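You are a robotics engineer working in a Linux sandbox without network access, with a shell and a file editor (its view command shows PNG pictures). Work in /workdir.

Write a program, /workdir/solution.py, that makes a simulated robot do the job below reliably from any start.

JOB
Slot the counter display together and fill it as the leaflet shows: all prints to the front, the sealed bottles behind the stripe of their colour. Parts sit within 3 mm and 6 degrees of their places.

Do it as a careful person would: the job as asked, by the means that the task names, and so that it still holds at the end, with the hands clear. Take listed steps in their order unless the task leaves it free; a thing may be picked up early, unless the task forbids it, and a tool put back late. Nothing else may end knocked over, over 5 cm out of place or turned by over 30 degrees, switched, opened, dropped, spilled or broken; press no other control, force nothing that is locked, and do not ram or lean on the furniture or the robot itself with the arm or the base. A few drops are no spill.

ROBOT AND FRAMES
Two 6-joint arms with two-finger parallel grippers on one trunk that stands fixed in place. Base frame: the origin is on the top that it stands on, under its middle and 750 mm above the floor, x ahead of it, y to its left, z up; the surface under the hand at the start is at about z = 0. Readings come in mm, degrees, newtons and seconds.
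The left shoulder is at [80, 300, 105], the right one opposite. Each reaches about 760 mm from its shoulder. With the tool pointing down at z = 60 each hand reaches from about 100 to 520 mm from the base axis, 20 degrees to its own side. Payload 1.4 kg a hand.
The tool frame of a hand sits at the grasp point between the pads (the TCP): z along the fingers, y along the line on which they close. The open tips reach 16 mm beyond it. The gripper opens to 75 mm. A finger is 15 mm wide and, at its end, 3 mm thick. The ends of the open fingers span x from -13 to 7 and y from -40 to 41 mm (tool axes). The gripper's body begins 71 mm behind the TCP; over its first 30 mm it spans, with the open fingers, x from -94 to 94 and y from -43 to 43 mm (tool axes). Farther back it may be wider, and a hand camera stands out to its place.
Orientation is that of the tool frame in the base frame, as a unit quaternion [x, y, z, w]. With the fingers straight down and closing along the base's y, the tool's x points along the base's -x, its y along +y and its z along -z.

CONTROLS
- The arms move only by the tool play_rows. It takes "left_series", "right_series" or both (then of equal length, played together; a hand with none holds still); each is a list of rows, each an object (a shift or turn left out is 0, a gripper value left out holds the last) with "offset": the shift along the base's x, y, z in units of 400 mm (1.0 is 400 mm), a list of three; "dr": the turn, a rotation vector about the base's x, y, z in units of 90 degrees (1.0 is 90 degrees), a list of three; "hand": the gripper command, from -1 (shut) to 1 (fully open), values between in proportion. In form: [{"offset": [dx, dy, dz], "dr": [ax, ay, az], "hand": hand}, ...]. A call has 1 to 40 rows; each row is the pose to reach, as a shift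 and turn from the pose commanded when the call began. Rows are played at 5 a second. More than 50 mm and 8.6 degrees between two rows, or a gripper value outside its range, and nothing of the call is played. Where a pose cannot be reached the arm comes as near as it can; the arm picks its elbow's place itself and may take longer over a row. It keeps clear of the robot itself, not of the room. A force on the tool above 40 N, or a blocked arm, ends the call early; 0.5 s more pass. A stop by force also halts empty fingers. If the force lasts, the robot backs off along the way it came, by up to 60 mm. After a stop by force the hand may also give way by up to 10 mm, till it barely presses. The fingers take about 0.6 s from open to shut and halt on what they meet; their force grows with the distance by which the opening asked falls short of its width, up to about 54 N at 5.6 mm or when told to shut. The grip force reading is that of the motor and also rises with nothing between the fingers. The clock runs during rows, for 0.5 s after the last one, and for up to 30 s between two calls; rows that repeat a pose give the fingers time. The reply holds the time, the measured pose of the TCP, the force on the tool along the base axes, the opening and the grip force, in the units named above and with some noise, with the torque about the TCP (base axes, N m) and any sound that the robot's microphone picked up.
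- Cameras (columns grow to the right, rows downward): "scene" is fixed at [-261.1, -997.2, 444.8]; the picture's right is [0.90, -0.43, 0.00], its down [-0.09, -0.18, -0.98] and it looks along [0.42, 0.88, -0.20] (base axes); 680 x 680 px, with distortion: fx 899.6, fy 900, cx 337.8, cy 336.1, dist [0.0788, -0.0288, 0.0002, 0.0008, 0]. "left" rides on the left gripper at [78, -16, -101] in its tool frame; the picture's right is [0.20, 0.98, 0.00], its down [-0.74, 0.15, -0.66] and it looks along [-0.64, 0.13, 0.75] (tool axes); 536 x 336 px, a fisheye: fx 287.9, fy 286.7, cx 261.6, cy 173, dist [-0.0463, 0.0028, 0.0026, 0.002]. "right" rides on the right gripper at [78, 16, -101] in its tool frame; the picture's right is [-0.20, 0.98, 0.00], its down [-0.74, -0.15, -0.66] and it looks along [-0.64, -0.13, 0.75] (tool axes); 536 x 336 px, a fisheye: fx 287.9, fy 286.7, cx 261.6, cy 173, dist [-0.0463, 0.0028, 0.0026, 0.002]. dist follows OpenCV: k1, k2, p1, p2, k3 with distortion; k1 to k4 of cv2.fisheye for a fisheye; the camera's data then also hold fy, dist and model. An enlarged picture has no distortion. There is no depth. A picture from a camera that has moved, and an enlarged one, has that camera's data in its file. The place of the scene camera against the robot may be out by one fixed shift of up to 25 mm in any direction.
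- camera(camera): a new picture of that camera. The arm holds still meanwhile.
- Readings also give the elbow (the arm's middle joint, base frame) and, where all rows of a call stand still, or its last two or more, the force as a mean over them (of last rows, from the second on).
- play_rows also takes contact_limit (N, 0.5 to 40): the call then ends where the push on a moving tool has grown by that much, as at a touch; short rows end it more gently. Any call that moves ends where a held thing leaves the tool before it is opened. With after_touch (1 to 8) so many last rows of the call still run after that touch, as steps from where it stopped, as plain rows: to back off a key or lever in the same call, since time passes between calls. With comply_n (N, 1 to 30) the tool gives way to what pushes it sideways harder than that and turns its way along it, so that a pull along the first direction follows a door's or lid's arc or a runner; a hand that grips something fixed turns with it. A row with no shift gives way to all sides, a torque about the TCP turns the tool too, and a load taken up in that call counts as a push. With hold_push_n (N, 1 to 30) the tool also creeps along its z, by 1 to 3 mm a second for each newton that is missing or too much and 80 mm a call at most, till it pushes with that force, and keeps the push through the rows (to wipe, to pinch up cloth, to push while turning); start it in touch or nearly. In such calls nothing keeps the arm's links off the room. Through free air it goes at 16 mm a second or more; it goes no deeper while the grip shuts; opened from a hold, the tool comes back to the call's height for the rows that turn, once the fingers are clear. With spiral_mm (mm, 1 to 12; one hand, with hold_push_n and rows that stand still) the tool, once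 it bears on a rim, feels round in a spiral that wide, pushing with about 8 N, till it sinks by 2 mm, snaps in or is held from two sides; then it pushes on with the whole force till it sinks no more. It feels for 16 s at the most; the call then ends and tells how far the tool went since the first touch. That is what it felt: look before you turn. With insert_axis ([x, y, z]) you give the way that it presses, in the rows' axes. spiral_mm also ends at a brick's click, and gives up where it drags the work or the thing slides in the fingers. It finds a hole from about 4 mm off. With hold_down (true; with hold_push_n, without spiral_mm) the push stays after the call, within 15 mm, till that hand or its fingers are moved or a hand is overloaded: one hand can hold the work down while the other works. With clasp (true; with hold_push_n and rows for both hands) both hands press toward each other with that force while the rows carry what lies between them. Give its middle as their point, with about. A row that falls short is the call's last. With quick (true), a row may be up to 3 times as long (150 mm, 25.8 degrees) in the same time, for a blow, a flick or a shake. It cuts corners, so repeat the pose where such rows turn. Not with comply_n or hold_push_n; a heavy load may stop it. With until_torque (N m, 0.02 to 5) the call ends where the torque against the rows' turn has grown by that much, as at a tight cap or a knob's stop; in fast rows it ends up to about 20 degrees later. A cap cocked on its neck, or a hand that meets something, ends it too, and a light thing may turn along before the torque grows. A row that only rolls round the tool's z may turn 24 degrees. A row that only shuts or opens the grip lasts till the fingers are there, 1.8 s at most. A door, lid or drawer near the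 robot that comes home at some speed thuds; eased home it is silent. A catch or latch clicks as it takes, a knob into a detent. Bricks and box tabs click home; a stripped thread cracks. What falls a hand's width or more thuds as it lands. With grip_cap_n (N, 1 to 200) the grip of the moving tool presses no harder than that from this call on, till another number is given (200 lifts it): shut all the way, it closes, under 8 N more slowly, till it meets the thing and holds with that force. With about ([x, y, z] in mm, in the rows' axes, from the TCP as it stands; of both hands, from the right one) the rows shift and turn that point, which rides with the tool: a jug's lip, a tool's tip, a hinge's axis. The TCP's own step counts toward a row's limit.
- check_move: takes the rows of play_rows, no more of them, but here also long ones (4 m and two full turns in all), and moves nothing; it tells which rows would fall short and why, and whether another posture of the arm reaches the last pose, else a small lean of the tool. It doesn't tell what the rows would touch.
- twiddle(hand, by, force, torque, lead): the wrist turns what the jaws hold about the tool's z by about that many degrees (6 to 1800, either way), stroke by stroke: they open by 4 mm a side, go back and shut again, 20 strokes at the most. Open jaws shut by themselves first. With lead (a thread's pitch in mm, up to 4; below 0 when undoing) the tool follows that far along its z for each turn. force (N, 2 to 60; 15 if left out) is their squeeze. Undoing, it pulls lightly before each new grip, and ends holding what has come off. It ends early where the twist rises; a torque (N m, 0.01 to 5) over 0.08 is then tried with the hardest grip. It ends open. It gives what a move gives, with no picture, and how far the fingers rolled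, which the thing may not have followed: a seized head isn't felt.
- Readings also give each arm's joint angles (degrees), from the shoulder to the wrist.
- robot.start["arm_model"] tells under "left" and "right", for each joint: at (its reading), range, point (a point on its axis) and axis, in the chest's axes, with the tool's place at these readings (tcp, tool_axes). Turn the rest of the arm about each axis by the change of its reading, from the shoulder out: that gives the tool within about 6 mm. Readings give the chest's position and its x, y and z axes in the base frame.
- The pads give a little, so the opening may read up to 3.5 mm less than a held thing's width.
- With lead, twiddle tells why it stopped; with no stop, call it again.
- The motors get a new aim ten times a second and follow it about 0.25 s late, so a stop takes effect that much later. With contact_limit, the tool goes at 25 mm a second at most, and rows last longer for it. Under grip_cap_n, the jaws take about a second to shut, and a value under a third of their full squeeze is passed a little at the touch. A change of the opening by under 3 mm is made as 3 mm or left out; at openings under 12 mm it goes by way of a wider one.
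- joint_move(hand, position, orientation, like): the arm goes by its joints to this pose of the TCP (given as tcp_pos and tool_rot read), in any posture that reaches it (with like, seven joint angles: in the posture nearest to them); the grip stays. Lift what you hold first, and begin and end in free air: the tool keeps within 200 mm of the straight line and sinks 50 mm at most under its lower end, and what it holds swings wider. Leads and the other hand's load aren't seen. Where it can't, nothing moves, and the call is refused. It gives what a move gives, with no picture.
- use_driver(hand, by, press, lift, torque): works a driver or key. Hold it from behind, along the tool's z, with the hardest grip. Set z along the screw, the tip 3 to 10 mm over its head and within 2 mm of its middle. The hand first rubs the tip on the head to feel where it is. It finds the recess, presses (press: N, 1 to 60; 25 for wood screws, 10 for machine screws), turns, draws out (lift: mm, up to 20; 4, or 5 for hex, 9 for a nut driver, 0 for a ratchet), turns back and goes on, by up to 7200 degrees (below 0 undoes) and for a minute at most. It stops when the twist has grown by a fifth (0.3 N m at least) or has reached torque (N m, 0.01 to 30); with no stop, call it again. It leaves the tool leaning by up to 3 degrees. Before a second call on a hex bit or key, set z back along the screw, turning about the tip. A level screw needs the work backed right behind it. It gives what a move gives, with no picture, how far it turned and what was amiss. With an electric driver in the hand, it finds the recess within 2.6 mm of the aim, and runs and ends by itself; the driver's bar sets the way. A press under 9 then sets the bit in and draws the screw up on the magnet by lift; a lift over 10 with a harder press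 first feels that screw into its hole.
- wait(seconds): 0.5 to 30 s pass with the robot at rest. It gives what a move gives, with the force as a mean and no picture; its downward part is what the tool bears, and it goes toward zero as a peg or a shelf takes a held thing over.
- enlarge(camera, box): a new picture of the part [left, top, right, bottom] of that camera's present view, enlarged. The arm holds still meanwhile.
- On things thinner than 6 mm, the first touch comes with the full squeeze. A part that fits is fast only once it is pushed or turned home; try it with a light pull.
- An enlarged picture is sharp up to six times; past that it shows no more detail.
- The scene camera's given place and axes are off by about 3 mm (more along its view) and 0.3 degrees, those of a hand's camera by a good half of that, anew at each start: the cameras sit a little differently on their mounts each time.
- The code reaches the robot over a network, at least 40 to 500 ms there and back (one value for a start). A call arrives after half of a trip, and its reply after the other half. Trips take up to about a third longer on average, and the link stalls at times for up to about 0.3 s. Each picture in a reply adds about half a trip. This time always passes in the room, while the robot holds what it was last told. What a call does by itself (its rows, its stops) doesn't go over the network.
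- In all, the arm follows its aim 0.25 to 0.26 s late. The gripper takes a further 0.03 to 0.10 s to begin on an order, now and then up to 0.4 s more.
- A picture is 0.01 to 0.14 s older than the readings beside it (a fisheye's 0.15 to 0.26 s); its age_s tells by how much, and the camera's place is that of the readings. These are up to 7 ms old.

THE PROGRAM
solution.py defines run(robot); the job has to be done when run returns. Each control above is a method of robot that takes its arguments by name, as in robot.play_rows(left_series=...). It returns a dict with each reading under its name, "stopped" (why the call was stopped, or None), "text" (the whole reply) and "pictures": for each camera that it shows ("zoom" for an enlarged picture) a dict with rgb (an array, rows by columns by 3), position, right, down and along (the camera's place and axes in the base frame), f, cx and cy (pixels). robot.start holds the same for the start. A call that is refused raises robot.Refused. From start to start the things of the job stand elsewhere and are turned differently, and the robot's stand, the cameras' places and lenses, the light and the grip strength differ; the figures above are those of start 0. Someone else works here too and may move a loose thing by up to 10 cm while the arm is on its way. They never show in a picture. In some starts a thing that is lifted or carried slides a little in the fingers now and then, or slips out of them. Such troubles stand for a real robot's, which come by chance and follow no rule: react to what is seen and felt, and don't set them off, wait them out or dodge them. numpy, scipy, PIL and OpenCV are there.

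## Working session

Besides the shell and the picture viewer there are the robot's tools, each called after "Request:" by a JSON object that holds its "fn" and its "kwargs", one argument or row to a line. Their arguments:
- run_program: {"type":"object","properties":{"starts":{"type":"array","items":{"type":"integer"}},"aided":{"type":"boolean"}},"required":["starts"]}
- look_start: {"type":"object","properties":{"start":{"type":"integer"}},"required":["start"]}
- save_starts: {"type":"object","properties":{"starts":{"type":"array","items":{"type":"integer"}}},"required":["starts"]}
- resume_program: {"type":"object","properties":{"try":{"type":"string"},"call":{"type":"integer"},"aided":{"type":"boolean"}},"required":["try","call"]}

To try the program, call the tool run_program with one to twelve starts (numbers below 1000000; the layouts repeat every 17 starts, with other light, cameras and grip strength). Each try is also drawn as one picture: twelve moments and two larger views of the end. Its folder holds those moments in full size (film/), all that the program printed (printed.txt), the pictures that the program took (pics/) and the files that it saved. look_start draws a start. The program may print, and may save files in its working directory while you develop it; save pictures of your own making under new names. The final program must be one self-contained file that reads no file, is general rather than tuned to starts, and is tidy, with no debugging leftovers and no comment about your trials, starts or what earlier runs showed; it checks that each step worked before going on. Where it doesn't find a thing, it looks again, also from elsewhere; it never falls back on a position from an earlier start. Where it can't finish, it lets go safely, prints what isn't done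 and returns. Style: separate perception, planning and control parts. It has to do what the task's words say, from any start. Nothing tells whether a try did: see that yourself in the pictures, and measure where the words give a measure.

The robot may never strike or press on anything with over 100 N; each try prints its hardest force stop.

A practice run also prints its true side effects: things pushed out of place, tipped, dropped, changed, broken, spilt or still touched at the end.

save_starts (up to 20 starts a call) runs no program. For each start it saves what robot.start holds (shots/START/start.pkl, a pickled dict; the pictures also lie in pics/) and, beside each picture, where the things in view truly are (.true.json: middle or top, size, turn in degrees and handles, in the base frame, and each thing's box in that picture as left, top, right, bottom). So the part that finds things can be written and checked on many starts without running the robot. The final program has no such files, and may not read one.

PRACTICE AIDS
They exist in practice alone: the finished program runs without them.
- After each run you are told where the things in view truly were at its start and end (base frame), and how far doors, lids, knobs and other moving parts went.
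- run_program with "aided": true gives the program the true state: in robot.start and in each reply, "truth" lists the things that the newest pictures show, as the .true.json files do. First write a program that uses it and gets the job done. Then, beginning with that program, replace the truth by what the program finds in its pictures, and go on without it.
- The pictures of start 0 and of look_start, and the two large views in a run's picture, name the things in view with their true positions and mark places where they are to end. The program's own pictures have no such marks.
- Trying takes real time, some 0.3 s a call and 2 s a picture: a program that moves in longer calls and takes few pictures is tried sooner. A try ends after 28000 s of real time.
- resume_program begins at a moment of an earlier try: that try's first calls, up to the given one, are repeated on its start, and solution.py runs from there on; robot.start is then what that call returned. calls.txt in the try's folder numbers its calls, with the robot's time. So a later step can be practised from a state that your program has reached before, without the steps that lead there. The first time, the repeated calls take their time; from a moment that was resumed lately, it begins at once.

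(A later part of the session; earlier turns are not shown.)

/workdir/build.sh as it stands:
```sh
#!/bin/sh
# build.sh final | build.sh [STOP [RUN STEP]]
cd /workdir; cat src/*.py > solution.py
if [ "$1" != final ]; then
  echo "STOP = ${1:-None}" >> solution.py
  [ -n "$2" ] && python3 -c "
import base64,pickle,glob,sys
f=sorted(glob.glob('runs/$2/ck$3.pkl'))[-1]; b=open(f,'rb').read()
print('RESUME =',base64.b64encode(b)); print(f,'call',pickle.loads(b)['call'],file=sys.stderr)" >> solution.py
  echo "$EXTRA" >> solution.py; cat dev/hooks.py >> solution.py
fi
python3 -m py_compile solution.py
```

```bash
cd /workdir; sed -n 970,1445p solution.py
```

```text
# Planning
# ======================================================================================

JOINTS = [0, 1, 3, 4, 5, 6]


class Kinematics:
    """An arm's joints, and how its true tool and camera lie against their readings."""

    # How far these errors may go: the joints' zeros, their bending, the camera's mount, the tool's place at rest.
    SPREADS = np.r_[[2.0] * 6, 0.3, 0.3, 1.0, 1.0, [1.7] * 3, [0.2] * 3, [4.0] * 3]

    def __init__(self, start, side):
        model, chest = start["arm_model"][side], np.round(start["chest position"])
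        self.rest, self.limits = np.array(model["at"])[JOINTS], np.array(model["range"])[JOINTS]
        self.points, self.axes = np.array(model["point"])[JOINTS] + chest, unit(np.array(model["axis"])[JOINTS])
        self.tool = pose(Rotation.from_matrix(np.transpose(model["tool_axes"])).as_matrix(), model["tcp"] + chest)
        self.set_errors(np.zeros(len(self.SPREADS)))

    def set_errors(self, errors):
        self.errors = errors
        self.mount_error = small_pose(errors[10:16])
        at_rest = self.forward(self.rest + self.misreading(self.rest))
        self.displacement = shift(*errors[16:] + (self.tool - at_rest)[:3, 3])

    def chain(self, angles):
        """The tool's pose, and a point and the direction of each joint's axis."""
        link, points, axes = np.eye(4), [], []
        for point, axis, angle in zip(self.points, self.axes, angles - self.rest):
            points.append(apply(link, point))
            axes.append(link[:3, :3] @ axis)
            rotation = turn(axis * angle)
            link = link @ pose(rotation, point - rotation @ point)
        return link @ self.tool, np.array(points), np.array(axes)

    def forward(self, angles):
        return self.chain(angles)[0]

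    def jacobian(self, angles, tip=np.eye(4)):
        tool, points, axes = self.chain(angles)
        tool = tool @ tip
        return tool, np.vstack([np.radians(np.cross(axes, tool[:3, 3] - points)).T, axes.T])

    def solve(self, goal, angles, tip=np.eye(4)):
        """The readings at which the tool truly is at the goal or, where a limit forbids that, leans least about tip."""
        low, high = self.limits[:, 0] + (2.5, 2.5, 30, 2.5, 2.5, 2.5), self.limits[:, 1] - 2.5
        angles, weights = np.clip(angles, low, high), np.array([1, 1, 1, 0.1, 0.1, 0.1])
        goal, misreading = inverse(self.displacement) @ goal @ tip, self.misreading(angles)
        for _ in range(40):
            tool, slope = self.jacobian(angles + misreading, tip)
            error, slope = difference(goal, tool) * weights, slope * weights[:, None]
            step = np.linalg.lstsq(slope, error, rcond=None)[0]
            held = (angles >= high) & (step > 0) | (angles <= low) & (step < 0)
            if held.any():
                step = np.linalg.lstsq(slope * ~held, error, rcond=None)[0]
            longest = np.abs(step).max()
            angles = np.clip(angles + step * 12 / max(longest, 12), low, high)
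            if longest < 0.02:
                break
            if longest > 0.5:
                misreading = self.misreading(angles)
        return angles

    def reach(self, goal):
        """By how many mm and degrees the tool misses a goal that it is sent to, and where the wrist then is."""
        angles = self.solve(goal, self.rest)
        return np.linalg.norm(difference(self.true_forward(angles), goal)), self.chain(angles)[1][4]

    def weight_torques(self, angles):
        """What the arm's own weight puts on its four middle joints, in N m."""
        tool, points, axes = self.chain(angles)
        centres = np.array([points[1:3].mean(axis=0), points[2:4].mean(axis=0), points[4], points[5],
                            apply(tool, (-10, 0, -95))])
        weights = np.outer([1.4, 1.0, 0.45, 0.4, 0.65], -9.8e-3 * Z)
        return np.array([np.cross(centres[k - 1:] - points[k], weights[k - 1:]).sum(axis=0) @ axes[k]
                         for k in range(1, 5)])

    def misreading(self, angles):
        """True joint angles less the read ones."""
        return self.errors[:6] + np.r_[0, self.errors[6:10] * self.weight_torques(angles), 0]

    def true_forward(self, angles):
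        return self.displacement @ self.forward(angles + self.misreading(angles))

    def true_tool(self, angles, read):
        return self.true_forward(angles) @ inverse(self.forward(angles)) @ read

    def true_camera(self, angles, read):
        return self.true_tool(angles, read) @ self.mount_error


# The joint angles, the camera's read pose, a thing, and that thing's pose before the camera.
Sighting = namedtuple("Sighting", "angles read thing seen")


def calibrate(kinematics, sightings, known=()):
    """Fits the arm's errors so that the things seen stand level on the table, each in one place.

    The places of the known things are kept; those of the others are fitted too. Returns each sighting's misfit.
    """
    free = list(dict.fromkeys(sighting.thing for sighting in sightings if sighting.thing not in known))
    count = len(kinematics.SPREADS)

    def residuals(x):
        kinematics.set_errors(x[:count])
        for thing, place in zip(free, x[count:].reshape(-1, 3)):
            thing.home = thing.offset = flat_pose(*place)
        misses = [difference(thing.pose @ inverse(seen), kinematics.true_camera(angles, read))
                  for angles, read, thing, seen in sightings]
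        return np.r_[np.ravel(np.array(misses) / (1, 1, 1, 0.3, 0.3, 0.3)), x[:count] / kinematics.SPREADS]

    start = np.concatenate([kinematics.errors] + [(*thing.pose[:2, 3], yaw_of(thing.pose)) for thing in free])
    best = least_squares(residuals, start, loss="soft_l1", f_scale=2.0, max_nfev=12).x
    return np.linalg.norm(residuals(best)[:-count].reshape(-1, 6), axis=1)


SAFE_HEIGHT = 170.0      # the open fingers pass over the bottles at this height

# Where the hands look from, given from the base (left hand) and from the rack (right hand).
LEFT_STATIONS = [tool_pose((35, -110, 150), -90, 15), tool_pose((5, -50, 150), -80),
                 tool_pose((35, -10, 170), 0, 25), tool_pose((5, 55, 145))]
RIGHT_STATIONS = [tool_pose((-40, -110, 175), 60, 10), tool_pose((-70, -50, 165), 20, 10),
                  tool_pose((-20, -60, 150), 90, 15), tool_pose((60, -120, 170), 90, 40)]

SEARCH_STATIONS = [tool_pose((290, 215, SAFE_HEIGHT)), tool_pose((290, 90, 215), -30, 15),
                   tool_pose((260, 320, SAFE_HEIGHT), 0, 10), tool_pose((380, 230, SAFE_HEIGHT), -50, 10)]
HIGH_SEARCH_STATIONS = [tool_pose((290, 420, 270), -60), tool_pose((290, 120, 270), 30), tool_pose((170, 120, 270))]


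# The places, from a part's seat, over a slot's mouth and inside it; for each try, a shift along the part;
# and whether the part, let go on the slot's rim, would stand there by itself.
Gate = namedtuple("Gate", "over inside sways stands", defaults=[(0, 0, 0, -2.5, 2.5, 0), False])


def gate(height, attitude=np.eye(4), depth=10):
    """The gate of a slot whose mouth is at that height."""
    return Gate(shift(z=height + 3.5) @ attitude, shift(z=height - depth) @ attitude)


def left_corner_first(inward):
    """The sign tilted in its own plane about its left corner, which is set a little toward the middle.

    It leans back a little, so that it clears the side boards.
    """
    return shift(inward - 64.5) @ pose(turn(-X) @ turn(-Y * 6)) @ shift(64.5)


# How a part goes in: the tool's pose on it, the places (from its seat) that it passes on its way down,
# the slots that it has to enter, its play once it is in, the tool's way off it, how closely it is aimed,
# its pose on the seat as it is let go, and how well it then has to agree with a picture.
Plan = namedtuple("Plan", "grasp way gates play away within home agreement", defaults=[shift(z=30), 0.8, np.eye(4), 0])
SIDE_PLAN = Plan(tool_pose((-4, 0, 58), 0, 20), [shift(z=52)], [gate(40)], (0.4, 0.4, 0.3, 0.8, 0.3, 0.4))
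CROSSING = gate(25)._replace(sways=(0, -3, 1, -3, 4, -1))     # the long divider may lean either way
SHORT_PLAN = Plan(tool_pose((-26, 0, 44), 0, 15), [shift(z=62)], [gate(50), CROSSING, gate(8)._replace(stands=True)],
                  (0.4, 0.4, 0.3, 1.5, 0.5, 0.4))
PLANS = {
    "left side board": SIDE_PLAN,
    "right side board": SIDE_PLAN,
    "long divider": Plan(tool_pose((-5, 0, 43), 0, 10), [flat_pose(0, 0, 20, 85), flat_pose(0, 0, 20, 16)], [gate(8)],
                         (0.4, 0.4, 0.3, 8, 0.3, 0.3)),
    "left short divider": SHORT_PLAN,
    "right short divider": SHORT_PLAN,
    "front board": Plan(tool_pose((-8, 0, 45), 0, 12), [shift(0, -4, 62), shift(0, -4, 46)], [gate(40)],
                        (0.4, 0.4, 0.3, 0.8, 0.3, 0.4)),
}
FRAME = list(PLANS)
PLANS["sign"] = Plan(tool_pose((40, 0, 160), 180, 70), [shift(0, 3, 48) @ left_corner_first(1)],
                     [gate(40, left_corner_first(2.5), 14.5),
                      Gate(shift(z=29) @ left_corner_first(0.6), shift(-0.5, 0, 24), (0, -1, 0))],
                     (0.4, 0.4, 0.3, 1, 0.3, 0.4), shift(0, -60, 20), agreement=0.35)
BEHIND_POSTS, ON_POST = shift(0, 14, 62), shift(0, 4.5, 39) @ left_corner_first(-4)      # places of the sign
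LEANING = pose(turn(X * 4.5))        # holding the ticket so, the gripper clears the bottles
PLANS["price ticket"] = Plan(tool_pose((0, 0, 37)), [shift(0, -4, 20) @ LEANING], [gate(8, LEANING)],
                             (1, 0.4, 0.3, 4, 0.3, 0.5), home=LEANING)
BOTTLE_PLAN = Plan(None, [], [gate(72), gate(42)], (1, 1, 0.3, 0.3, 0.3, 1), shift(z=42), 1.2, shift(-1))
SEATED = (4.5, 4, 5.5)               # a part that is seen so near its place lies within the walls of its seat
STRIPE_STATION = tool_pose((-75, 0, 130), 0, 5)
SIGN_STATIONS = [tool_pose((-40, 135, 200), -29, 45), tool_pose((40, 190, 185), -50, 25),
                 tool_pose((137, 170, 175), -84, 10), tool_pose((137, 72, 150), -84, 7)]
WAY_TO_FRONT = [tool_pose((x, y, 175), -90) for x, y in ((135, 130), (-100, 130), (-100, -60))]
BOTTLE_STATIONS = [tool_pose((40, 120, 175), 10, 10), tool_pose((80, 110, 170), 80, 10),
                   tool_pose((-63, 120, 185), 50, 5)]
MORE_BOTTLE_STATIONS = [tool_pose((120, 20, 175), 10, 15), tool_pose((130, 170, 175), 30, 20),
                        tool_pose((20, 220, 175), 70, 20), tool_pose((-90, 130, 175), 85, 10)]
BOTTLE_GRIP = BOTTLE_HEIGHT - 6      # the height on a bottle at which it is taken
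HAND_POINTS = np.hstack([np.mgrid[-20:21:20, -35:36:70, -50:-29:20].reshape(3, -1),         # fingers, body, wrist
                         np.mgrid[-94:95:23.5, -45:46:22.5, -101:-70:30].reshape(3, -1),
                         np.mgrid[-40:81:30, -40:41:40, -191:-130:30].reshape(3, -1)]).T
AXIS_POINTS = np.linspace(0 * Z, BOTTLE_HEIGHT * Z, 9)
BY_COVER = tool_pose((0, 0, 107), 180, 65)     # the ways to take a fallen bottle, the handiest first
BY_BODY = [(flat_pose(0, 0, roll), tool_pose((0, 0, along), 180, lean) @ flat_pose(0, 0, flip))
           for roll in (0, 14, -14) for lean in (90, 75, 105) for along in (40, 20, 54) for flip in (0, 180)]
CARRY_HEIGHT = 158.0                 # a bottle's foot passes over the others at this height


def on_table(thing, z=0.0):
    return flat_pose(*thing.pose[:2, 3], yaw_of(thing.pose), z)


def raised(tool, height=SAFE_HEIGHT):
    return shift(z=max(height - tool[2, 3], 0)) @ tool


def astride_ticket(back):
    """The tool's pose, from the ticket's seat, with the fingertips on both sides of its top and so far behind it."""
    return shift(0, back, 29) @ pose(turn(X * 9)) @ tool_pose((0, 0, 13))


def bottle_grasp(kinematics, bottle, base):
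    """The tool's pose on a bottle with which the arm best reaches both it and, with its print in front, its seat."""
    def cost(heading, lean, flip):
        grasp = tool_pose((0, 0, BOTTLE_GRIP), heading, lean)
        stands = flat_pose(*bottle.pose[:2, 3], yaw_of(bottle.pose) + flip, bottle.pose[2, 3])
        goals = (shift(z=12) @ stands @ grasp, shift(z=60) @ base @ bottle.seat @ grasp)
        return sum(hindrance(kinematics, goal, base) for goal in goals) + abs(heading) / 40 + lean / 30

    options = [(heading, lean, flip) for heading in (-40, -20, 0, 20, 40) for lean in (8, 18) for flip in (0, 180)
               if abs(wrap(yaw_of(bottle.pose) + flip + heading - bearing(kinematics, bottle.waist))) < 105]
    heading, lean, flip = min(options, key=lambda option: cost(*option))
    return tool_pose((0, 0, BOTTLE_GRIP), heading, lean), flip


def bearing(kinematics, point):
    """The heading from an arm's shoulder to a point."""
    x, y = point[:2] - kinematics.points[0, :2]
    return np.degrees(np.arctan2(y, x))


def overhead(kinematics, point, back=0.0, height=190.0):
    """The tool's pose over a point, or so far short of it, with the wrist unturned."""
    return flat_pose(*point[:2], bearing(kinematics, point)) @ tool_pose((-back, 0, height))


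def clearance(points, bottles):
    """How far the points keep from the axes of the bottles."""
    axes = [apply(bottle.pose, AXIS_POINTS) for bottle in bottles]
    return min((np.linalg.norm(points[:, None] - axis, axis=2).min() for axis in axes), default=np.inf)


def hindrance(kinematics, tool, base, bottles=()):
    """How far the arm misses a pose, and how far it reaches into the room of something else.

    The room is that of the display, the leaflet behind it, the wall to its left, the table and the bottles.
    """
    miss, wrist = kinematics.reach(tool)
    points = apply(tool, HAND_POINTS)
    x, y, z = apply(inverse(base), np.vstack([points, wrist + 35 * Y, wrist + 75 * X])).T
    display, leaflet = np.min([75 - np.abs(x), 88 - np.abs(y), 150 - z], axis=0), np.minimum(x - 220 - 0.3 * z, 135 - y)
    return miss + max(np.max([display, leaflet, y - 350, 20 - z]), 30 - clearance(points, bottles), 0)


def amid(places):
    """The middle of the places that lie close together."""
    distances = np.linalg.norm(places - np.mean(places, axis=0), axis=1)
    return np.mean(np.array(places)[distances <= max(100, distances.min())], axis=0)


def righting(kinematics, bottle, base, others, middle):
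    """The two moves that stand a fallen bottle up, each with the tool's pose on it, its width there, and its goal.

    It is first laid across the arm near the middle of the tray, so that the hand can get at its cover from the end.
    """
    def cost(grasp, *goals):
        tools = [goal @ grasp @ shift(z=back) for goal in goals for back in (0, -35)]
        return max(hindrance(kinematics, tool, base, others) for tool in tools)

    def laid_and_stood(aside, across):
        place = shift(*middle + aside * X)
        heading = bearing(kinematics, place[:3, 3])
        return place @ lying(heading + across) @ shift(z=15), place @ flat_pose(0, 0, heading + 180)

    def awkwardness(laid, stood):
        return cost(BY_COVER, laid, stood) + max(50 - clearance(apply(laid, AXIS_POINTS), others), 0)

    options = [laid_and_stood(aside, across) for aside in (0, 25, -25, 50, -50) for across in (-70, -60, -80, -90)]
    laid, stood = handiest(options, lambda option: awkwardness(*option))
    roll, grasp = handiest(BY_BODY, lambda option: cost(option[1], bottle.pose @ option[0], laid))
    if max(cost(grasp, bottle.pose @ roll, laid), awkwardness(laid, stood)) > 20:
        return []
    return [(roll @ grasp, 2 * LABEL_RADIUS, laid @ inverse(roll)), (BY_COVER, Bottle.thickness, stood)]


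def handiest(options, cost):
    """The cheapest of the options; of those that cost about the same, the first."""
    return options[np.argmin([cost(option) + 0.1 * k for k, option in enumerate(options)])]


def facing(bottle, grasp):
    """The tool's pose, turned as in that grasp, from which its camera sees the whole of a fallen bottle."""
    return bottle.pose @ grasp @ shift(*apply(inverse(grasp), 60 * Z) - (-25, 0, 115))


# ======================================================================================
# Control
# ======================================================================================

class Trouble(Exception):
    """A step could not be done."""


class Moved(Trouble):
    """The base or the rack is not where it was."""

    def __init__(self, thing):
        super().__init__(f"the {thing.name} is not where it was")
        self.thing = thing


class Slipped(Trouble):
    """A held part has left the fingers."""


class Stuck(Trouble):
    """A step cannot be started again."""


class Arm:
    """One arm with its gripper and camera. All poses given to it and read from it are true ones."""

    FRICTION = np.array([0.25, 0.15, 0.52, 0.31, 0.28, 0.3])   # degrees by which a joint stops short of its aim
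    LOAD_FRICTION = np.array([0, 0.06, 0, 0.15, 0.1, 0])       # and so much more for each N m that it bears
    BACKLASH = np.array([0.15, 0, 0, 0, 0, 0.07])              # degrees by which a link trails its motor

    def __init__(self, robot, side):
        self.robot, self.side = robot, side
        self.kinematics = Kinematics(robot.start, side)
        self.lens = View(robot.start["pictures"][side])
        self.hand = Gripper()
        self.aim = self.read_pose(robot.start)                   # the pose last commanded, as it would be read
        self.mount = inverse(self.aim) @ self.lens.read_pose
        self.angles = self.wanted = np.array(robot.start[side + "_joint angles"])[JOINTS]
        self.sag = np.zeros(6)                                   # by how much each joint's aim has to lead at rest
        self.tip = np.eye(4)                                     # the point of the tool or its load that leads
        self.load, self.load_opening = None, 0.0
        self.taken_at = self.taken_from = None                   # where the tool and its load were at the grip
        self.take(robot.start)

    @property
    def tool(self):
        return self.hand.pose

    def read_pose(self, reply):
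        return pose(Rotation.from_quat(reply[self.side + "_tool_rot"]).as_matrix(), reply[self.side + "_tcp_pos"])

    def take(self, reply):
        """Takes in the readings of a reply."""
        motors, read = np.array(reply[self.side + "_joint angles"])[JOINTS], self.read_pose(reply)
        tool, slope = self.kinematics.jacobian(motors)
        self.motors = motors + np.linalg.solve(slope.T @ slope + 4 * np.eye(6), slope.T @ difference(read, tool))
        self.angles = np.clip(self.angles, self.motors - self.BACKLASH, self.motors + self.BACKLASH)
        self.opening = reply[self.side + "_opening"]
        self.hand.shape = gripper_shape(self.opening)
        self.locate(read @ self.mount)

    def locate(self, read_camera):
        kinematics = self.kinematics
        self.read_camera = kinematics.forward(self.angles) @ inverse(kinematics.forward(self.motors)) @ read_camera
        self.camera = kinematics.true_camera(self.angles, self.read_camera)
        self.hand.offset = kinematics.true_tool(self.angles, self.read_camera @ inverse(self.mount))

    def look(self, points=None):
        """A picture: the whole view, or an enlarged part of it that holds the given points."""
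        if points is None:
            picture = self.robot.camera(camera=self.side)["pictures"][self.side]
        else:
            size = np.array([self.lens.width, self.lens.height])
            pixels = np.clip(self.lens.project(apply(inverse(self.camera), points)), 0, size)
            side = int(np.clip(np.ptp(pixels, axis=0).max() + 24, 100, size.min()))
            corner = np.clip((pixels.min(axis=0) + pixels.max(axis=0) - side) / 2, 0, size - side).astype(int)
            part = np.r_[corner, corner + side].tolist()
            picture = self.robot.enlarge(camera=self.side, box=part)["pictures"]["zoom"]
        view = View(picture)
        self.locate(view.read_pose)
        view.pose, view.hand = self.camera, copy(self.hand)
        return view

    def play(self, aims, opening=None, **options):
        """Commands the poses, one a row. Returns whether they were played to the end."""
        for first in range(0, len(aims), 40):
            part = aims[first:first + 40]
            rows = [{"offset": list(six[:3] / 400), "dr": list(six[3:] / 90)}
                    for six in (difference(aim, self.aim) for aim in part)]
            if opening is not None:
                rows[0]["hand"] = float(np.clip(opening / 37.5 - 1, -1, 1))
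            reply = self.robot.play_rows(**{self.side + "_series": rows}, **options)
            self.take(reply)
            self.aim = self.read_pose(reply) if reply["stopped"] else part[-1]
            if self.load is not None and self.opening < self.load_opening / 2:
                self.load.put(*self.taken_from)
                self.load, self.tip = None, np.eye(4)
                raise Slipped("it slipped out of the fingers")
            if reply["stopped"]:
                return False
            if any("out of reach" in key for key in reply):
                self.rest_here(reply)
                return False
        return True

    def rest_here(self, reply):
        """After rows that fell short, makes the pose reached the pose commanded."""
        try:
            self.take(self.robot.joint_move(hand=self.side, position=reply[self.side + "_tcp_pos"],
                                            orientation=reply[self.side + "_tool_rot"]))
        except self.robot.Refused:
            pass
        self.aim = self.read_pose(reply)

    def move(self, *goals, step=35.0, opening=None, **options):
        """Goes through the goals along straight lines, by about step a row, each joint led against its friction."""
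        kinematics = self.kinematics
        aims, last, angles, lead = [self.aim], self.tool @ self.tip, self.angles, np.zeros(6)
        for goal in goals:
            six = difference(goal @ self.tip, last)
            count = int(np.ceil(max(np.linalg.norm(six[:3]) / step, np.linalg.norm(six[3:]) / 6.5, 0.01)))
            for k in range(1, count + 1):
                between = moved(last, six * k / count) @ inverse(self.tip)
                before, angles = angles, kinematics.solve(between, angles, self.tip)
                lead = np.clip(lead + (angles - before) / 0.2, -1, 1)
                friction = self.FRICTION + self.LOAD_FRICTION * np.abs(np.r_[0, kinematics.weight_torques(angles), 0])
                aim = kinematics.forward(angles + self.sag + lead * (friction + self.BACKLASH))
                aims += rows_between(aims[-1], aim)
            last = goal @ self.tip
        self.wanted, self.angles = angles, angles - lead
        return self.play(aims[1:] + aims[-1:], opening, **options)

    def correct(self, goal, within=0.7, tries=1):
        """Moves again while the tool is off the goal that it was sent to, and learns the sag from the miss."""
        for _ in range(tries):
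            six = difference(self.kinematics.true_forward(self.wanted) @ self.tip, self.tool @ self.tip)
            if max(np.linalg.norm(six[:3]), 1.5 * np.linalg.norm(six[3:])) < within:
                return
            sag, before = self.sag, self.tool
            self.learn()
            self.move(goal)
            if np.linalg.norm((self.tool - before)[:3, 3]) < 0.15 * (np.linalg.norm(six[:3]) - 1):
                self.sag = sag       # the tool is held up by something
                return

    def learn(self):
        miss = self.wanted - self.angles
        self.sag = np.clip(self.sag + 0.6 * np.clip(miss, -0.8, 0.8), -1.3, 1.3)

    def set_fingers(self, opening, **options):
        self.play([self.aim] * 2, opening, **options)

    def grip(self, part, width):
        """Shuts the fingers on a part. Returns whether they hold something of that width; if not, they open again."""
        opening = self.opening
        self.set_fingers(0, grip_cap_n=part.squeeze)
        if self.opening < 0.35 or abs(self.opening + 1 - width) > 1 + width / 8:
            self.set_fingers(opening)
            return False
        self.load, self.load_opening = part, self.opening
        self.taken_at, self.taken_from = self.tool, (part.carrier, part.offset, part.play)
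        held = inverse(self.tool) @ part.pose
        part.taken = self.hand.flatten(held) if isinstance(part, Board) else held
        part.put(self.hand, part.taken, part.play)
        return True

    def release(self):
        self.load, self.tip = None, np.eye(4)
        self.set_fingers(self.load_opening + 12)

    def lead_with(self, part):
        """From now on the part's foot keeps to the way that is asked, where the tool cannot."""
        self.tip = shift(*(inverse(self.tool) @ part.pose)[:3, 3])


def rows_between(start, end):
    """Poses from start to end, no farther apart than a row may go."""
    six = difference(end, start)
    count = int(np.ceil(max(np.linalg.norm(six[:3]) / 48, np.linalg.norm(six[3:]) / 8.3, 0.01)))
    return [moved(start, six * k / count) for k in range(1, count + 1)]


class Job:
```

```bash
cd /workdir; sed -n 1443,1884p solution.py
```

```text
class Job:
    """The leaflet's steps."""

    def __init__(self, robot):
        self.left, self.right = Arm(robot, "left"), Arm(robot, "right")
        self.scene = Scene([self.left.hand, self.right.hand])
        self.base, self.rack, self.boards = self.scene.base, self.scene.rack, self.scene.boards
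        self.free_places = []      # where bottles have been taken from

    def steps(self):
        """The sign is taken up first because it stands in the way of the boards beside it."""
        steps = [("find the base and the rack", self.survey), ("take up the sign", self.take_sign)]
        steps += [("fit the " + name, partial(self.fit_board, self.boards[name])) for name in FRAME]
        steps += [(f"put in bottle {count + 1} of {CELLS}", self.fit_bottle) for count in range(CELLS)]
        return steps + [("fit the sign", self.fit_sign),
                        ("fit the price ticket", partial(self.fit_board, self.boards["price ticket"])),
                        ("stand the price ticket upright", self.right_ticket)]

    # ---- finding the base and the rack

    def survey(self):
        """Finds the base and the rack, and learns the left arm's errors from them."""
        arm = self.left
        for each in (self.left, self.right):
            each.move(raised(each.tool))
        view = self.find([self.base, self.rack])
        self.calibrate(arm, [on_table(self.base) @ station for station in LEFT_STATIONS], view)
        view = arm.look()
        self.scene.update(view, [self.base])
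        self.scene.note_white(view)

    def find(self, missing):
        """Searches from one station after another till the things are found. Returns the last picture."""
        arm = self.left
        for station in HIGH_SEARCH_STATIONS if self.scene.bottles else SEARCH_STATIONS:
            arm.move(raised(arm.tool, station[2, 3]), station, opening=None if arm.load else 75)
            view = arm.look()
            missing = [root for root in missing if not self.scene.find(view, root)]
            if not missing:
                return view
        raise Trouble(f"the {missing[0].name} is not found")

    def calibrate(self, arm, stations, view=None, known=()):
        """Looks at the base and the rack from several stations, and learns the arm's errors from that."""
        sightings, misses = [], []
        for station in [None] * (view is not None) + stations:
            if station is not None:
                arm.move(station, opening=10)
                arm.learn()
                view = arm.look()
            for root in (self.rack, self.base) if known else (self.base, self.rack):
                seen = self.scene.sight(view, root, roughly=len(sightings) < 4)
                if seen is not None:
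                    sightings.append(Sighting(arm.angles, arm.read_camera, root, seen))
                    misses = calibrate(arm.kinematics, sightings, known)
                    arm.locate(view.read_pose)
                    view.pose = arm.camera
        agreeing = [sighting.thing for sighting, miss in zip(sightings, misses) if miss < 8]
        if len(agreeing) < 4 or agreeing.count(self.rack) < 2:
            arm.kinematics.set_errors(0 * arm.kinematics.errors)
            arm.locate(view.read_pose)
            raise Moved(self.rack)

    # ---- bringing a held part into its seat

    def tool_for(self, arm, part, place):
        """The tool's pose that brings a held part to a place given from its seat."""
        return self.base.pose @ part.seat @ place @ inverse(part.pose) @ arm.tool

    def place_of(self, part):
        return inverse(self.base.pose @ part.seat) @ part.pose

    def miss(self, part, place=np.eye(4)):
        """By how much each end of a part's foot misses a place, along the axes of its seat."""
        return apply(self.place_of(part), part.foot) - apply(place, part.foot)

    def watch(self, arm, part, close=True):
        """Looks at a held part and the display, with the left hand's camera. Returns how well the display agrees."""
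        around = np.vstack([apply(part.pose, part.foot * 1.2), apply(self.base.pose @ part.seat, part.foot * 1.2)])
        around = np.vstack([around + 25 * axis for axis in (X, -X, Y, -Y)])
        if isinstance(part, Bottle):
            around = np.vstack([around, apply(part.pose, part.shape.corners)])
        agreement = self.scene.note_held(self.left.look(around if close else None), part, close)
        if isinstance(part, Bottle) or arm is self.right:
            arm.lead_with(part)
        return agreement

    def hover(self, arm, part, place, within):
        """Brings a held part to a place by sight."""
        for _ in range(5):
            goal = self.tool_for(arm, part, place)
            arm.move(goal, step=12)
            arm.correct(goal, within, 2)
            self.watch(arm, part)
            if np.all(np.abs(self.miss(part, place)) < (1.3 * within, within, 5)):
                return

    def pass_gate(self, arm, part, slot, within):
        """Lowers a held part into a slot. Where it lands on the rim, it starts again from against its slide.

        A part that has tilted in the fingers seems higher than it is, so each try asks for a little less depth.
        """
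        bias = np.zeros(2)
        for tried, sway in enumerate(slot.sways):
            aside = shift(*bias + (sway, 0))
            self.hover(arm, part, aside @ slot.over, within)
            before = self.place_of(part)[:3, 3]
            arm.move(self.tool_for(arm, part, aside @ slot.inside), step=2.5)
            self.watch(arm, part)
            _, beside, short_by = self.miss(part, slot.inside).T
            if short_by.max() < 7 + 0.3 * tried and np.abs(beside).max() < 5:
                return
            bias = np.clip(0.3 * (before - self.place_of(part)[:3, 3]), -1.2, 1.2)[:2]
        if not slot.stands:
            arm.move(shift(z=15) @ arm.tool, step=8)
            raise Trouble("it does not enter its slot")

    def lower(self, arm, part, plan):
        """Brings a held part down into its seat. Returns its place there, also where it drops the last of the way."""
        if self.watch(arm, part, close=False) < 0.2 and self.watch(arm, part, close=False) < 0.2:
            raise Moved(self.base)
        for place in plan.way:
            self.hover(arm, part, place, 2.0)
        self.pass_gate(arm, part, plan.gates[0], plan.within)
        try:
            for slot in plan.gates[1:]:
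                self.pass_gate(arm, part, slot, plan.within)
            for press in (5, 8, 11):
                arm.move(self.tool_for(arm, part, shift(z=-press) @ plan.home), step=5)
                self.watch(arm, part)
                if self.miss(part)[:, 2].max() < 2:
                    break
            arm.move(self.tool_for(arm, part, shift(z=-1) @ plan.home))
        except Slipped:
            return shift(z=4)
        return self.place_of(part)

    def sits(self, part, plan):
        """Looks whether a part that was let go sits in its place."""
        for points in (None, apply(part.pose, 1.2 * part.shape.corners)):
            view = self.left.look(points)
            self.scene.refit(view, self.scene.frame(but=part))
            agreement = self.scene.best_of(view, [part], [part.seat @ plan.home, part.offset], LET_GO)
            if agreement >= plan.agreement and np.all(np.abs(self.miss(part)) < SEATED):
                part.home, part.play = part.seat, np.array(plan.play, float)
                return True
        return False

    def put_in(self, arm, part, plan):
        """Puts a held part into its seat. Where it is then seen not to sit, it is taken again."""
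        grasp = inverse(part.offset)
        for tries_left in (2, 1, 0):
            place = self.lower(arm, part, plan)
            arm.release()
            part.put(self.base, part.seat @ place, LET_GO)
            arm.move(plan.away @ arm.tool, step=12)
            if self.sits(part, plan):
                return
            if not tries_left or not self.grasp(arm, part, part.pose @ grasp):
                raise Stuck("it does not sit in its place")
            arm.move(shift(z=plan.gates[0].over[2, 3] - self.place_of(part)[2, 3]) @ arm.tool, step=7)

    def grasp(self, arm, part, goal, width=None):
        """Goes the last of the way to a part and grips it. Returns whether it is held; if not, the hand goes back."""
        before = arm.tool
        arm.move(goal, step=8)
        arm.correct(goal, 1.2, 2)
        if not arm.grip(part, width or part.thickness):
            arm.move(before, step=12)
        return arm.load is part

    # ---- boards

    def pick(self, arm, board, approach):
        """Takes a board by its faces and draws it up out of the rack."""
        def goal():
            return on_table(board, board.pose[2, 3]) @ PLANS[board.name].grasp

        arm.move(approach @ goal(), opening=24)
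        if self.scene.refit(arm.look(), self.scene.on(self.rack), COARSE) < 0.3:
            raise Moved(self.rack)
        near = moved(goal(), 0.2 * six_of(approach))
        arm.move(near, step=20)
        arm.correct(near, 1.5)
        self.scene.refit(arm.look(), self.scene.on(self.rack))
        held = goal()
        if not self.grasp(arm, board, held):
            arm.move(approach @ held, step=12)
            raise Trouble("the fingers missed it")
        arm.move(shift(z=28) @ held, step=7)

    def fit_board(self, board):
        """The left hand takes a board from the rack, unless it holds it already, and puts it into its seat."""
        arm, plan = self.left, PLANS[board.name]
        if arm.load is None:
            arm.move(raised(arm.tool), raised(on_table(board) @ plan.grasp), opening=24)
            self.pick(arm, board, shift(z=55))
            arm.move(shift(0, 30, 70) @ arm.tool)
        start = self.tool_for(arm, board, plan.way[0])
        lift = shift(z=max(100 - self.place_of(board)[2, 3], 0))
        arm.move(lift @ arm.tool, shift(z=100 - plan.way[0][2, 3]) @ start, shift(z=6) @ start)
        self.put_in(arm, board, plan)

    def take_sign(self):
        """The right hand takes the sign by its edge and holds it aside till its turn comes."""
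        arm = self.right
        self.left.move(raised(self.left.tool), on_table(self.base) @ LEFT_STATIONS[-1])
        self.calibrate(arm, [on_table(self.rack) @ station for station in RIGHT_STATIONS], known=(self.base, self.rack))
        self.pick(arm, self.boards["sign"], shift(y=-60))
        arm.move(shift(0, -150, 5) @ arm.tool, step=20)

    def feel_post(self, arm, sign):
        """Sets the sign's corner on a post: that shows how far the camera misjudges its distance.

        The sign's seat is moved by as much along the line of sight.
        """
        self.watch(arm, sign, close=False)
        for place in (BEHIND_POSTS, shift(z=12) @ ON_POST):
            self.hover(arm, sign, place, 2.5)
        arm.move(self.tool_for(arm, sign, shift(z=-7) @ ON_POST), step=2.5)
        self.watch(arm, sign)
        error = self.miss(sign, ON_POST)[0, 2]
        if abs(error) > 10:
            raise Trouble("it is not where it seems to be")
        eye = apply(inverse(self.base.pose @ sign.seat), self.left.camera[:3, 3])
        sight = apply(self.place_of(sign), sign.foot[0]) - eye
        sign.seat = sign.seat @ shift(*sight * error / sight[2])

    def fit_sign(self):
        """The right hand brings the sign, and the left one watches: first from afar, then from behind the display."""
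        arm, sign, plan = self.right, self.boards["sign"], PLANS["sign"]
        if arm.load is None:
            raise Stuck("it is no longer in the hand")
        afar, *way_round = (on_table(self.base) @ station for station in SIGN_STATIONS)
        self.left.move(raised(self.left.tool), afar, opening=2)
        if self.scene.refit(self.left.look(), self.scene.frame(), COARSE) < 0.2:
            raise Moved(self.base)
        waiting, start = arm.tool, shift(12, 0, 20) @ self.tool_for(arm, sign, BEHIND_POSTS)
        beside = shift(0, -200, 5) @ start
        arm.move(beside, start, step=25)
        arm.correct(start, 2, 2)
        try:
            self.scene.find_sign(self.left.look())
            self.left.move(*way_round)
            self.feel_post(arm, sign)
            self.put_in(arm, sign, plan)
        except Trouble:
            arm.move(raised(arm.tool, start[2, 3]), start, beside, waiting, step=15)
            raise
        arm.move(shift(30, -330, 30) @ arm.tool, step=25)
        self.left.move(*(on_table(self.base) @ station for station in WAY_TO_FRONT))

    def right_ticket(self):
        """The ticket has play enough to lean. Where it does, the fingers close loosely about its top to stand it up."""
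        arm, ticket, bias = self.left, self.boards["price ticket"], 0.0
        for tried in range(7):
            seat = self.base.pose @ ticket.seat
            arm.move(shift(z=10) @ arm.tool, seat @ shift(0, -28, 25) @ astride_ticket(0), step=10, opening=20)
            view = arm.look(apply(seat, ticket.shape.corners * (2.5, 40, 1)))
            self.scene.refit(view, self.scene.frame(but=ticket))
            lean = self.scene.note_lean(view, ticket)
            if -6 <= lean <= 3:
                arm.move(shift(-20, 0, 100) @ arm.tool)
                return
            bias += 0.7 * np.sign(lean) * (tried > 0)
            goal = self.base.pose @ ticket.seat @ astride_ticket(0.9 * np.sign(lean) + bias) @ inverse(arm.hand.pads)
            arm.move(shift(z=14) @ goal, goal, step=5)
            arm.correct(goal, 0.7, 2)
            for opening in (4.2, 20):
                arm.set_fingers(opening)
        raise Trouble("it leans")

    # ---- bottles

    def read_stripes(self):
        """Looks at the front board's face."""
        arm = self.left
        for lift in (0, 25):
            arm.move(raised(arm.tool), on_table(self.base, lift) @ STRIPE_STATION, opening=75)
            view = arm.look()
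            self.scene.refit(view, self.scene.frame(), COARSE)
            if self.scene.note_stripes(view):
                return
        self.scene.stripes = {}
        raise Trouble("the stripes cannot be read")

    def find_bottles(self, stations):
        arm, views = self.left, []
        for station in stations:
            arm.move(raised(arm.tool), on_table(self.base) @ station, opening=75)
            views.append(arm.look())
        self.scene.note_bottles(views)

    def look_at(self, bottle):
        return self.left.look(apply(bottle.pose, bottle.shape.corners * (1.8, 1.8, 1)))

    def set_down(self, bottle, place):
        """Sets the held bottle down at a place outside the display, and lets go of it."""
        arm = self.left
        arm.move(shift(z=-3) @ place @ inverse(bottle.offset), step=4)
        arm.release()
        bottle.put(None, place, STANDING)
        arm.move(arm.tool @ shift(z=-45), step=12, opening=arm.opening + 10)

    def move_fallen(self, bottle, grasp, width, place):
        """Takes a fallen bottle, which has that width at the grasp, to a place. Returns whether it could be taken."""
        arm, station = self.left, facing(bottle, grasp)
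        arm.move(raised(station, 150), station, opening=width + 30)
        if self.scene.sight_bottle(self.look_at(bottle), bottle) < 0.25:
            return False
        arm.move(bottle.pose @ grasp @ shift(z=-35), step=20, opening=width + 22)
        arm.learn()
        if not self.grasp(arm, bottle, bottle.pose @ grasp, width):
            return False
        over = shift(z=15) @ place @ grasp
        arm.move(raised(arm.tool, 150), overhead(arm.kinematics, place[:3, 3]), raised(over, 150), over, step=20)
        arm.correct(over, 1.5, 2)
        if np.linalg.norm(difference(over, arm.tool)) > 20:
            raise Stuck("a fallen bottle cannot be stood up")
        self.set_down(bottle, place)
        arm.move(raised(arm.tool, 150), overhead(arm.kinematics, bottle.waist, 40))
        return True

    def stand_up(self, bottle):
        """Stands a fallen bottle on the tray. Returns whether that worked."""
        arm = self.left
        arm.move(raised(arm.tool), overhead(arm.kinematics, bottle.waist, 70, SAFE_HEIGHT), opening=75)
        if not self.free_places or self.scene.sight_bottle(self.look_at(bottle), bottle) < 0.35:
            return False
        others = [other for other in self.scene.loose_bottles() if other is not bottle]
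        moves = righting(arm.kinematics, bottle, self.base.pose, others, amid(self.free_places))
        return bool(moves) and all(self.move_fallen(bottle, *move) for move in moves)

    def take_bottle(self, bottle):
        """Takes a standing bottle by its cover from above. Returns whether that worked."""
        arm, scene = self.left, self.scene
        arm.move(raised(arm.tool), overhead(arm.kinematics, bottle.waist, 40, 165) @ pose(turn(Y * -10)), opening=50)
        arm.learn()
        view = self.look_at(bottle)
        if scene.sight_bottle(view, bottle) < 0.3 or not scene.note_print(view, bottle):
            return False
        grasp, flip = bottle_grasp(arm.kinematics, bottle, self.base.pose)
        bottle.offset = bottle.offset @ flat_pose(0, 0, flip)
        for height in (38, 14):
            goal = shift(z=height) @ on_table(bottle, bottle.pose[2, 3]) @ grasp
            arm.move(goal, step=15 if height < 20 else 35, opening=42)
            arm.correct(goal, 2)
            view = self.look_at(bottle)
            if scene.sight_bottle(view, bottle) < 0.25:
                return False
            scene.note_print(view, bottle)
        place = on_table(bottle, bottle.pose[2, 3])
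        if not self.grasp(arm, bottle, place @ grasp):
            return False
        self.free_places.append(place[:3, 3])
        arm.lead_with(bottle)
        arm.move(shift(z=25) @ arm.tool, step=10)
        if scene.follow_bottle(self.look_at(bottle), bottle, COARSE) > 10:
            self.set_down(bottle, place)
            raise Trouble("it slides in the fingers")
        return True

    def fetch_bottle(self):
        """Takes the next bottle. Where none is as it was last seen, it searches again, then from elsewhere."""
        for stations in (None, BOTTLE_STATIONS, BOTTLE_STATIONS, MORE_BOTTLE_STATIONS, MORE_BOTTLE_STATIONS):
            if stations:
                self.find_bottles(stations)
            for bottle in self.scene.loose_bottles():
                if (not bottle.lies or self.stand_up(bottle)) and self.take_bottle(bottle):
                    return
        raise Trouble("no bottle is found that can be taken")

    def fit_bottle(self):
        """Carries a bottle over the others and lowers it into its cell, with its print to the front."""
        arm = self.left
        if not self.scene.stripes:
            self.read_stripes()
        if arm.load is None:
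            self.fetch_bottle()
        bottle = arm.load
        above = [self.tool_for(arm, bottle, shift(z=z)) for z in (CARRY_HEIGHT - TILE_TOP, 112)]
        arm.move(shift(z=CARRY_HEIGHT - bottle.pose[2, 3]) @ arm.tool, *above, step=25)
        self.put_in(arm, bottle, BOTTLE_PLAN)

    # ---- when things go wrong

    def attempt(self, step):
        """Does a step, and starts it again where it fails."""
        for tries_left in (2, 1, 0):
            try:
                return step()
            except Moved as moved_thing:
                if not tries_left:
                    raise
                self.find([moved_thing.thing])
            except Stuck:
                raise
            except Trouble:
                if not tries_left:
                    raise

    def put_back(self, arm):
        """Sets what a hand holds back where it was taken, feeling for its slot."""
        arm.lead_with(arm.load)
        over = shift(z=25) @ arm.taken_at
        height = max(arm.tool[2, 3] + 20, over[2, 3] + (125 if arm is self.left else 25))
        arm.move(*(shift(z=height - tool[2, 3]) @ tool for tool in (arm.tool, over)), step=20)
        for aside in (0, 1.5, -1.5, 3, -3, 4.5, -4.5):
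            arm.move(over @ shift(y=aside), step=20)
            arm.correct(over @ shift(y=aside), 0.8, 3)
            arm.move(arm.taken_at @ shift(y=aside), step=4)
            if np.linalg.norm(difference(arm.tool @ arm.tip, arm.taken_at @ arm.tip)[:3]) < 9:
                break
        arm.release()
        arm.move((shift(z=60) if arm is self.left else shift(0, -150, 20)) @ arm.tool, step=15)

    def stand_down(self):
        """Empties the hands and lifts them clear."""
        for arm in (self.left, self.right):
            try:
                if arm.load is not None:
                    self.put_back(arm)
                arm.move(raised(arm.tool))
            except Trouble as trouble:
                print(f"Could not empty the {arm.side} hand: {trouble}.")


def run(robot):
    """Does the steps in their order. Where one cannot be done, lets go safely and prints what is left."""
    job = Job(robot)
    steps = job.steps()
    for done, (name, step) in enumerate(steps):
        try:
            job.attempt(step)
        except (Trouble, robot.Refused) as trouble:
            print(f"Could not {name}: {trouble}.")
            job.stand_down()
            print("Not done:", "; ".join(name for name, _ in steps[done:]))
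            return
    print("The display is put together and filled.")
```

```bash
cd /workdir; python3 - <<'E'
import glob
fs=sorted(glob.glob('src/*.py'))
for i,f in enumerate(fs):
    s=open(f).read().strip('\n')+'\n'
    if i<len(fs)-1: s+='\n\n'
    open(f,'w').write(s)
E
./build.sh final; python3 - <<'E'
import ast
a=ast.dump(ast.parse(open('/workdir/solution.py').read()))
import glob
b=ast.dump(ast.parse(''.join(open(f).read() for f in sorted(glob.glob('/workdir/bak/src_034/*.py')))))
print(a==b)
s=open('/workdir/solution.py').read()
print('\n\n\n\n' in s, max(map(len,s.splitlines())))
E
cp solution.py bak/final_035.py
```

```text
True
False 120
```

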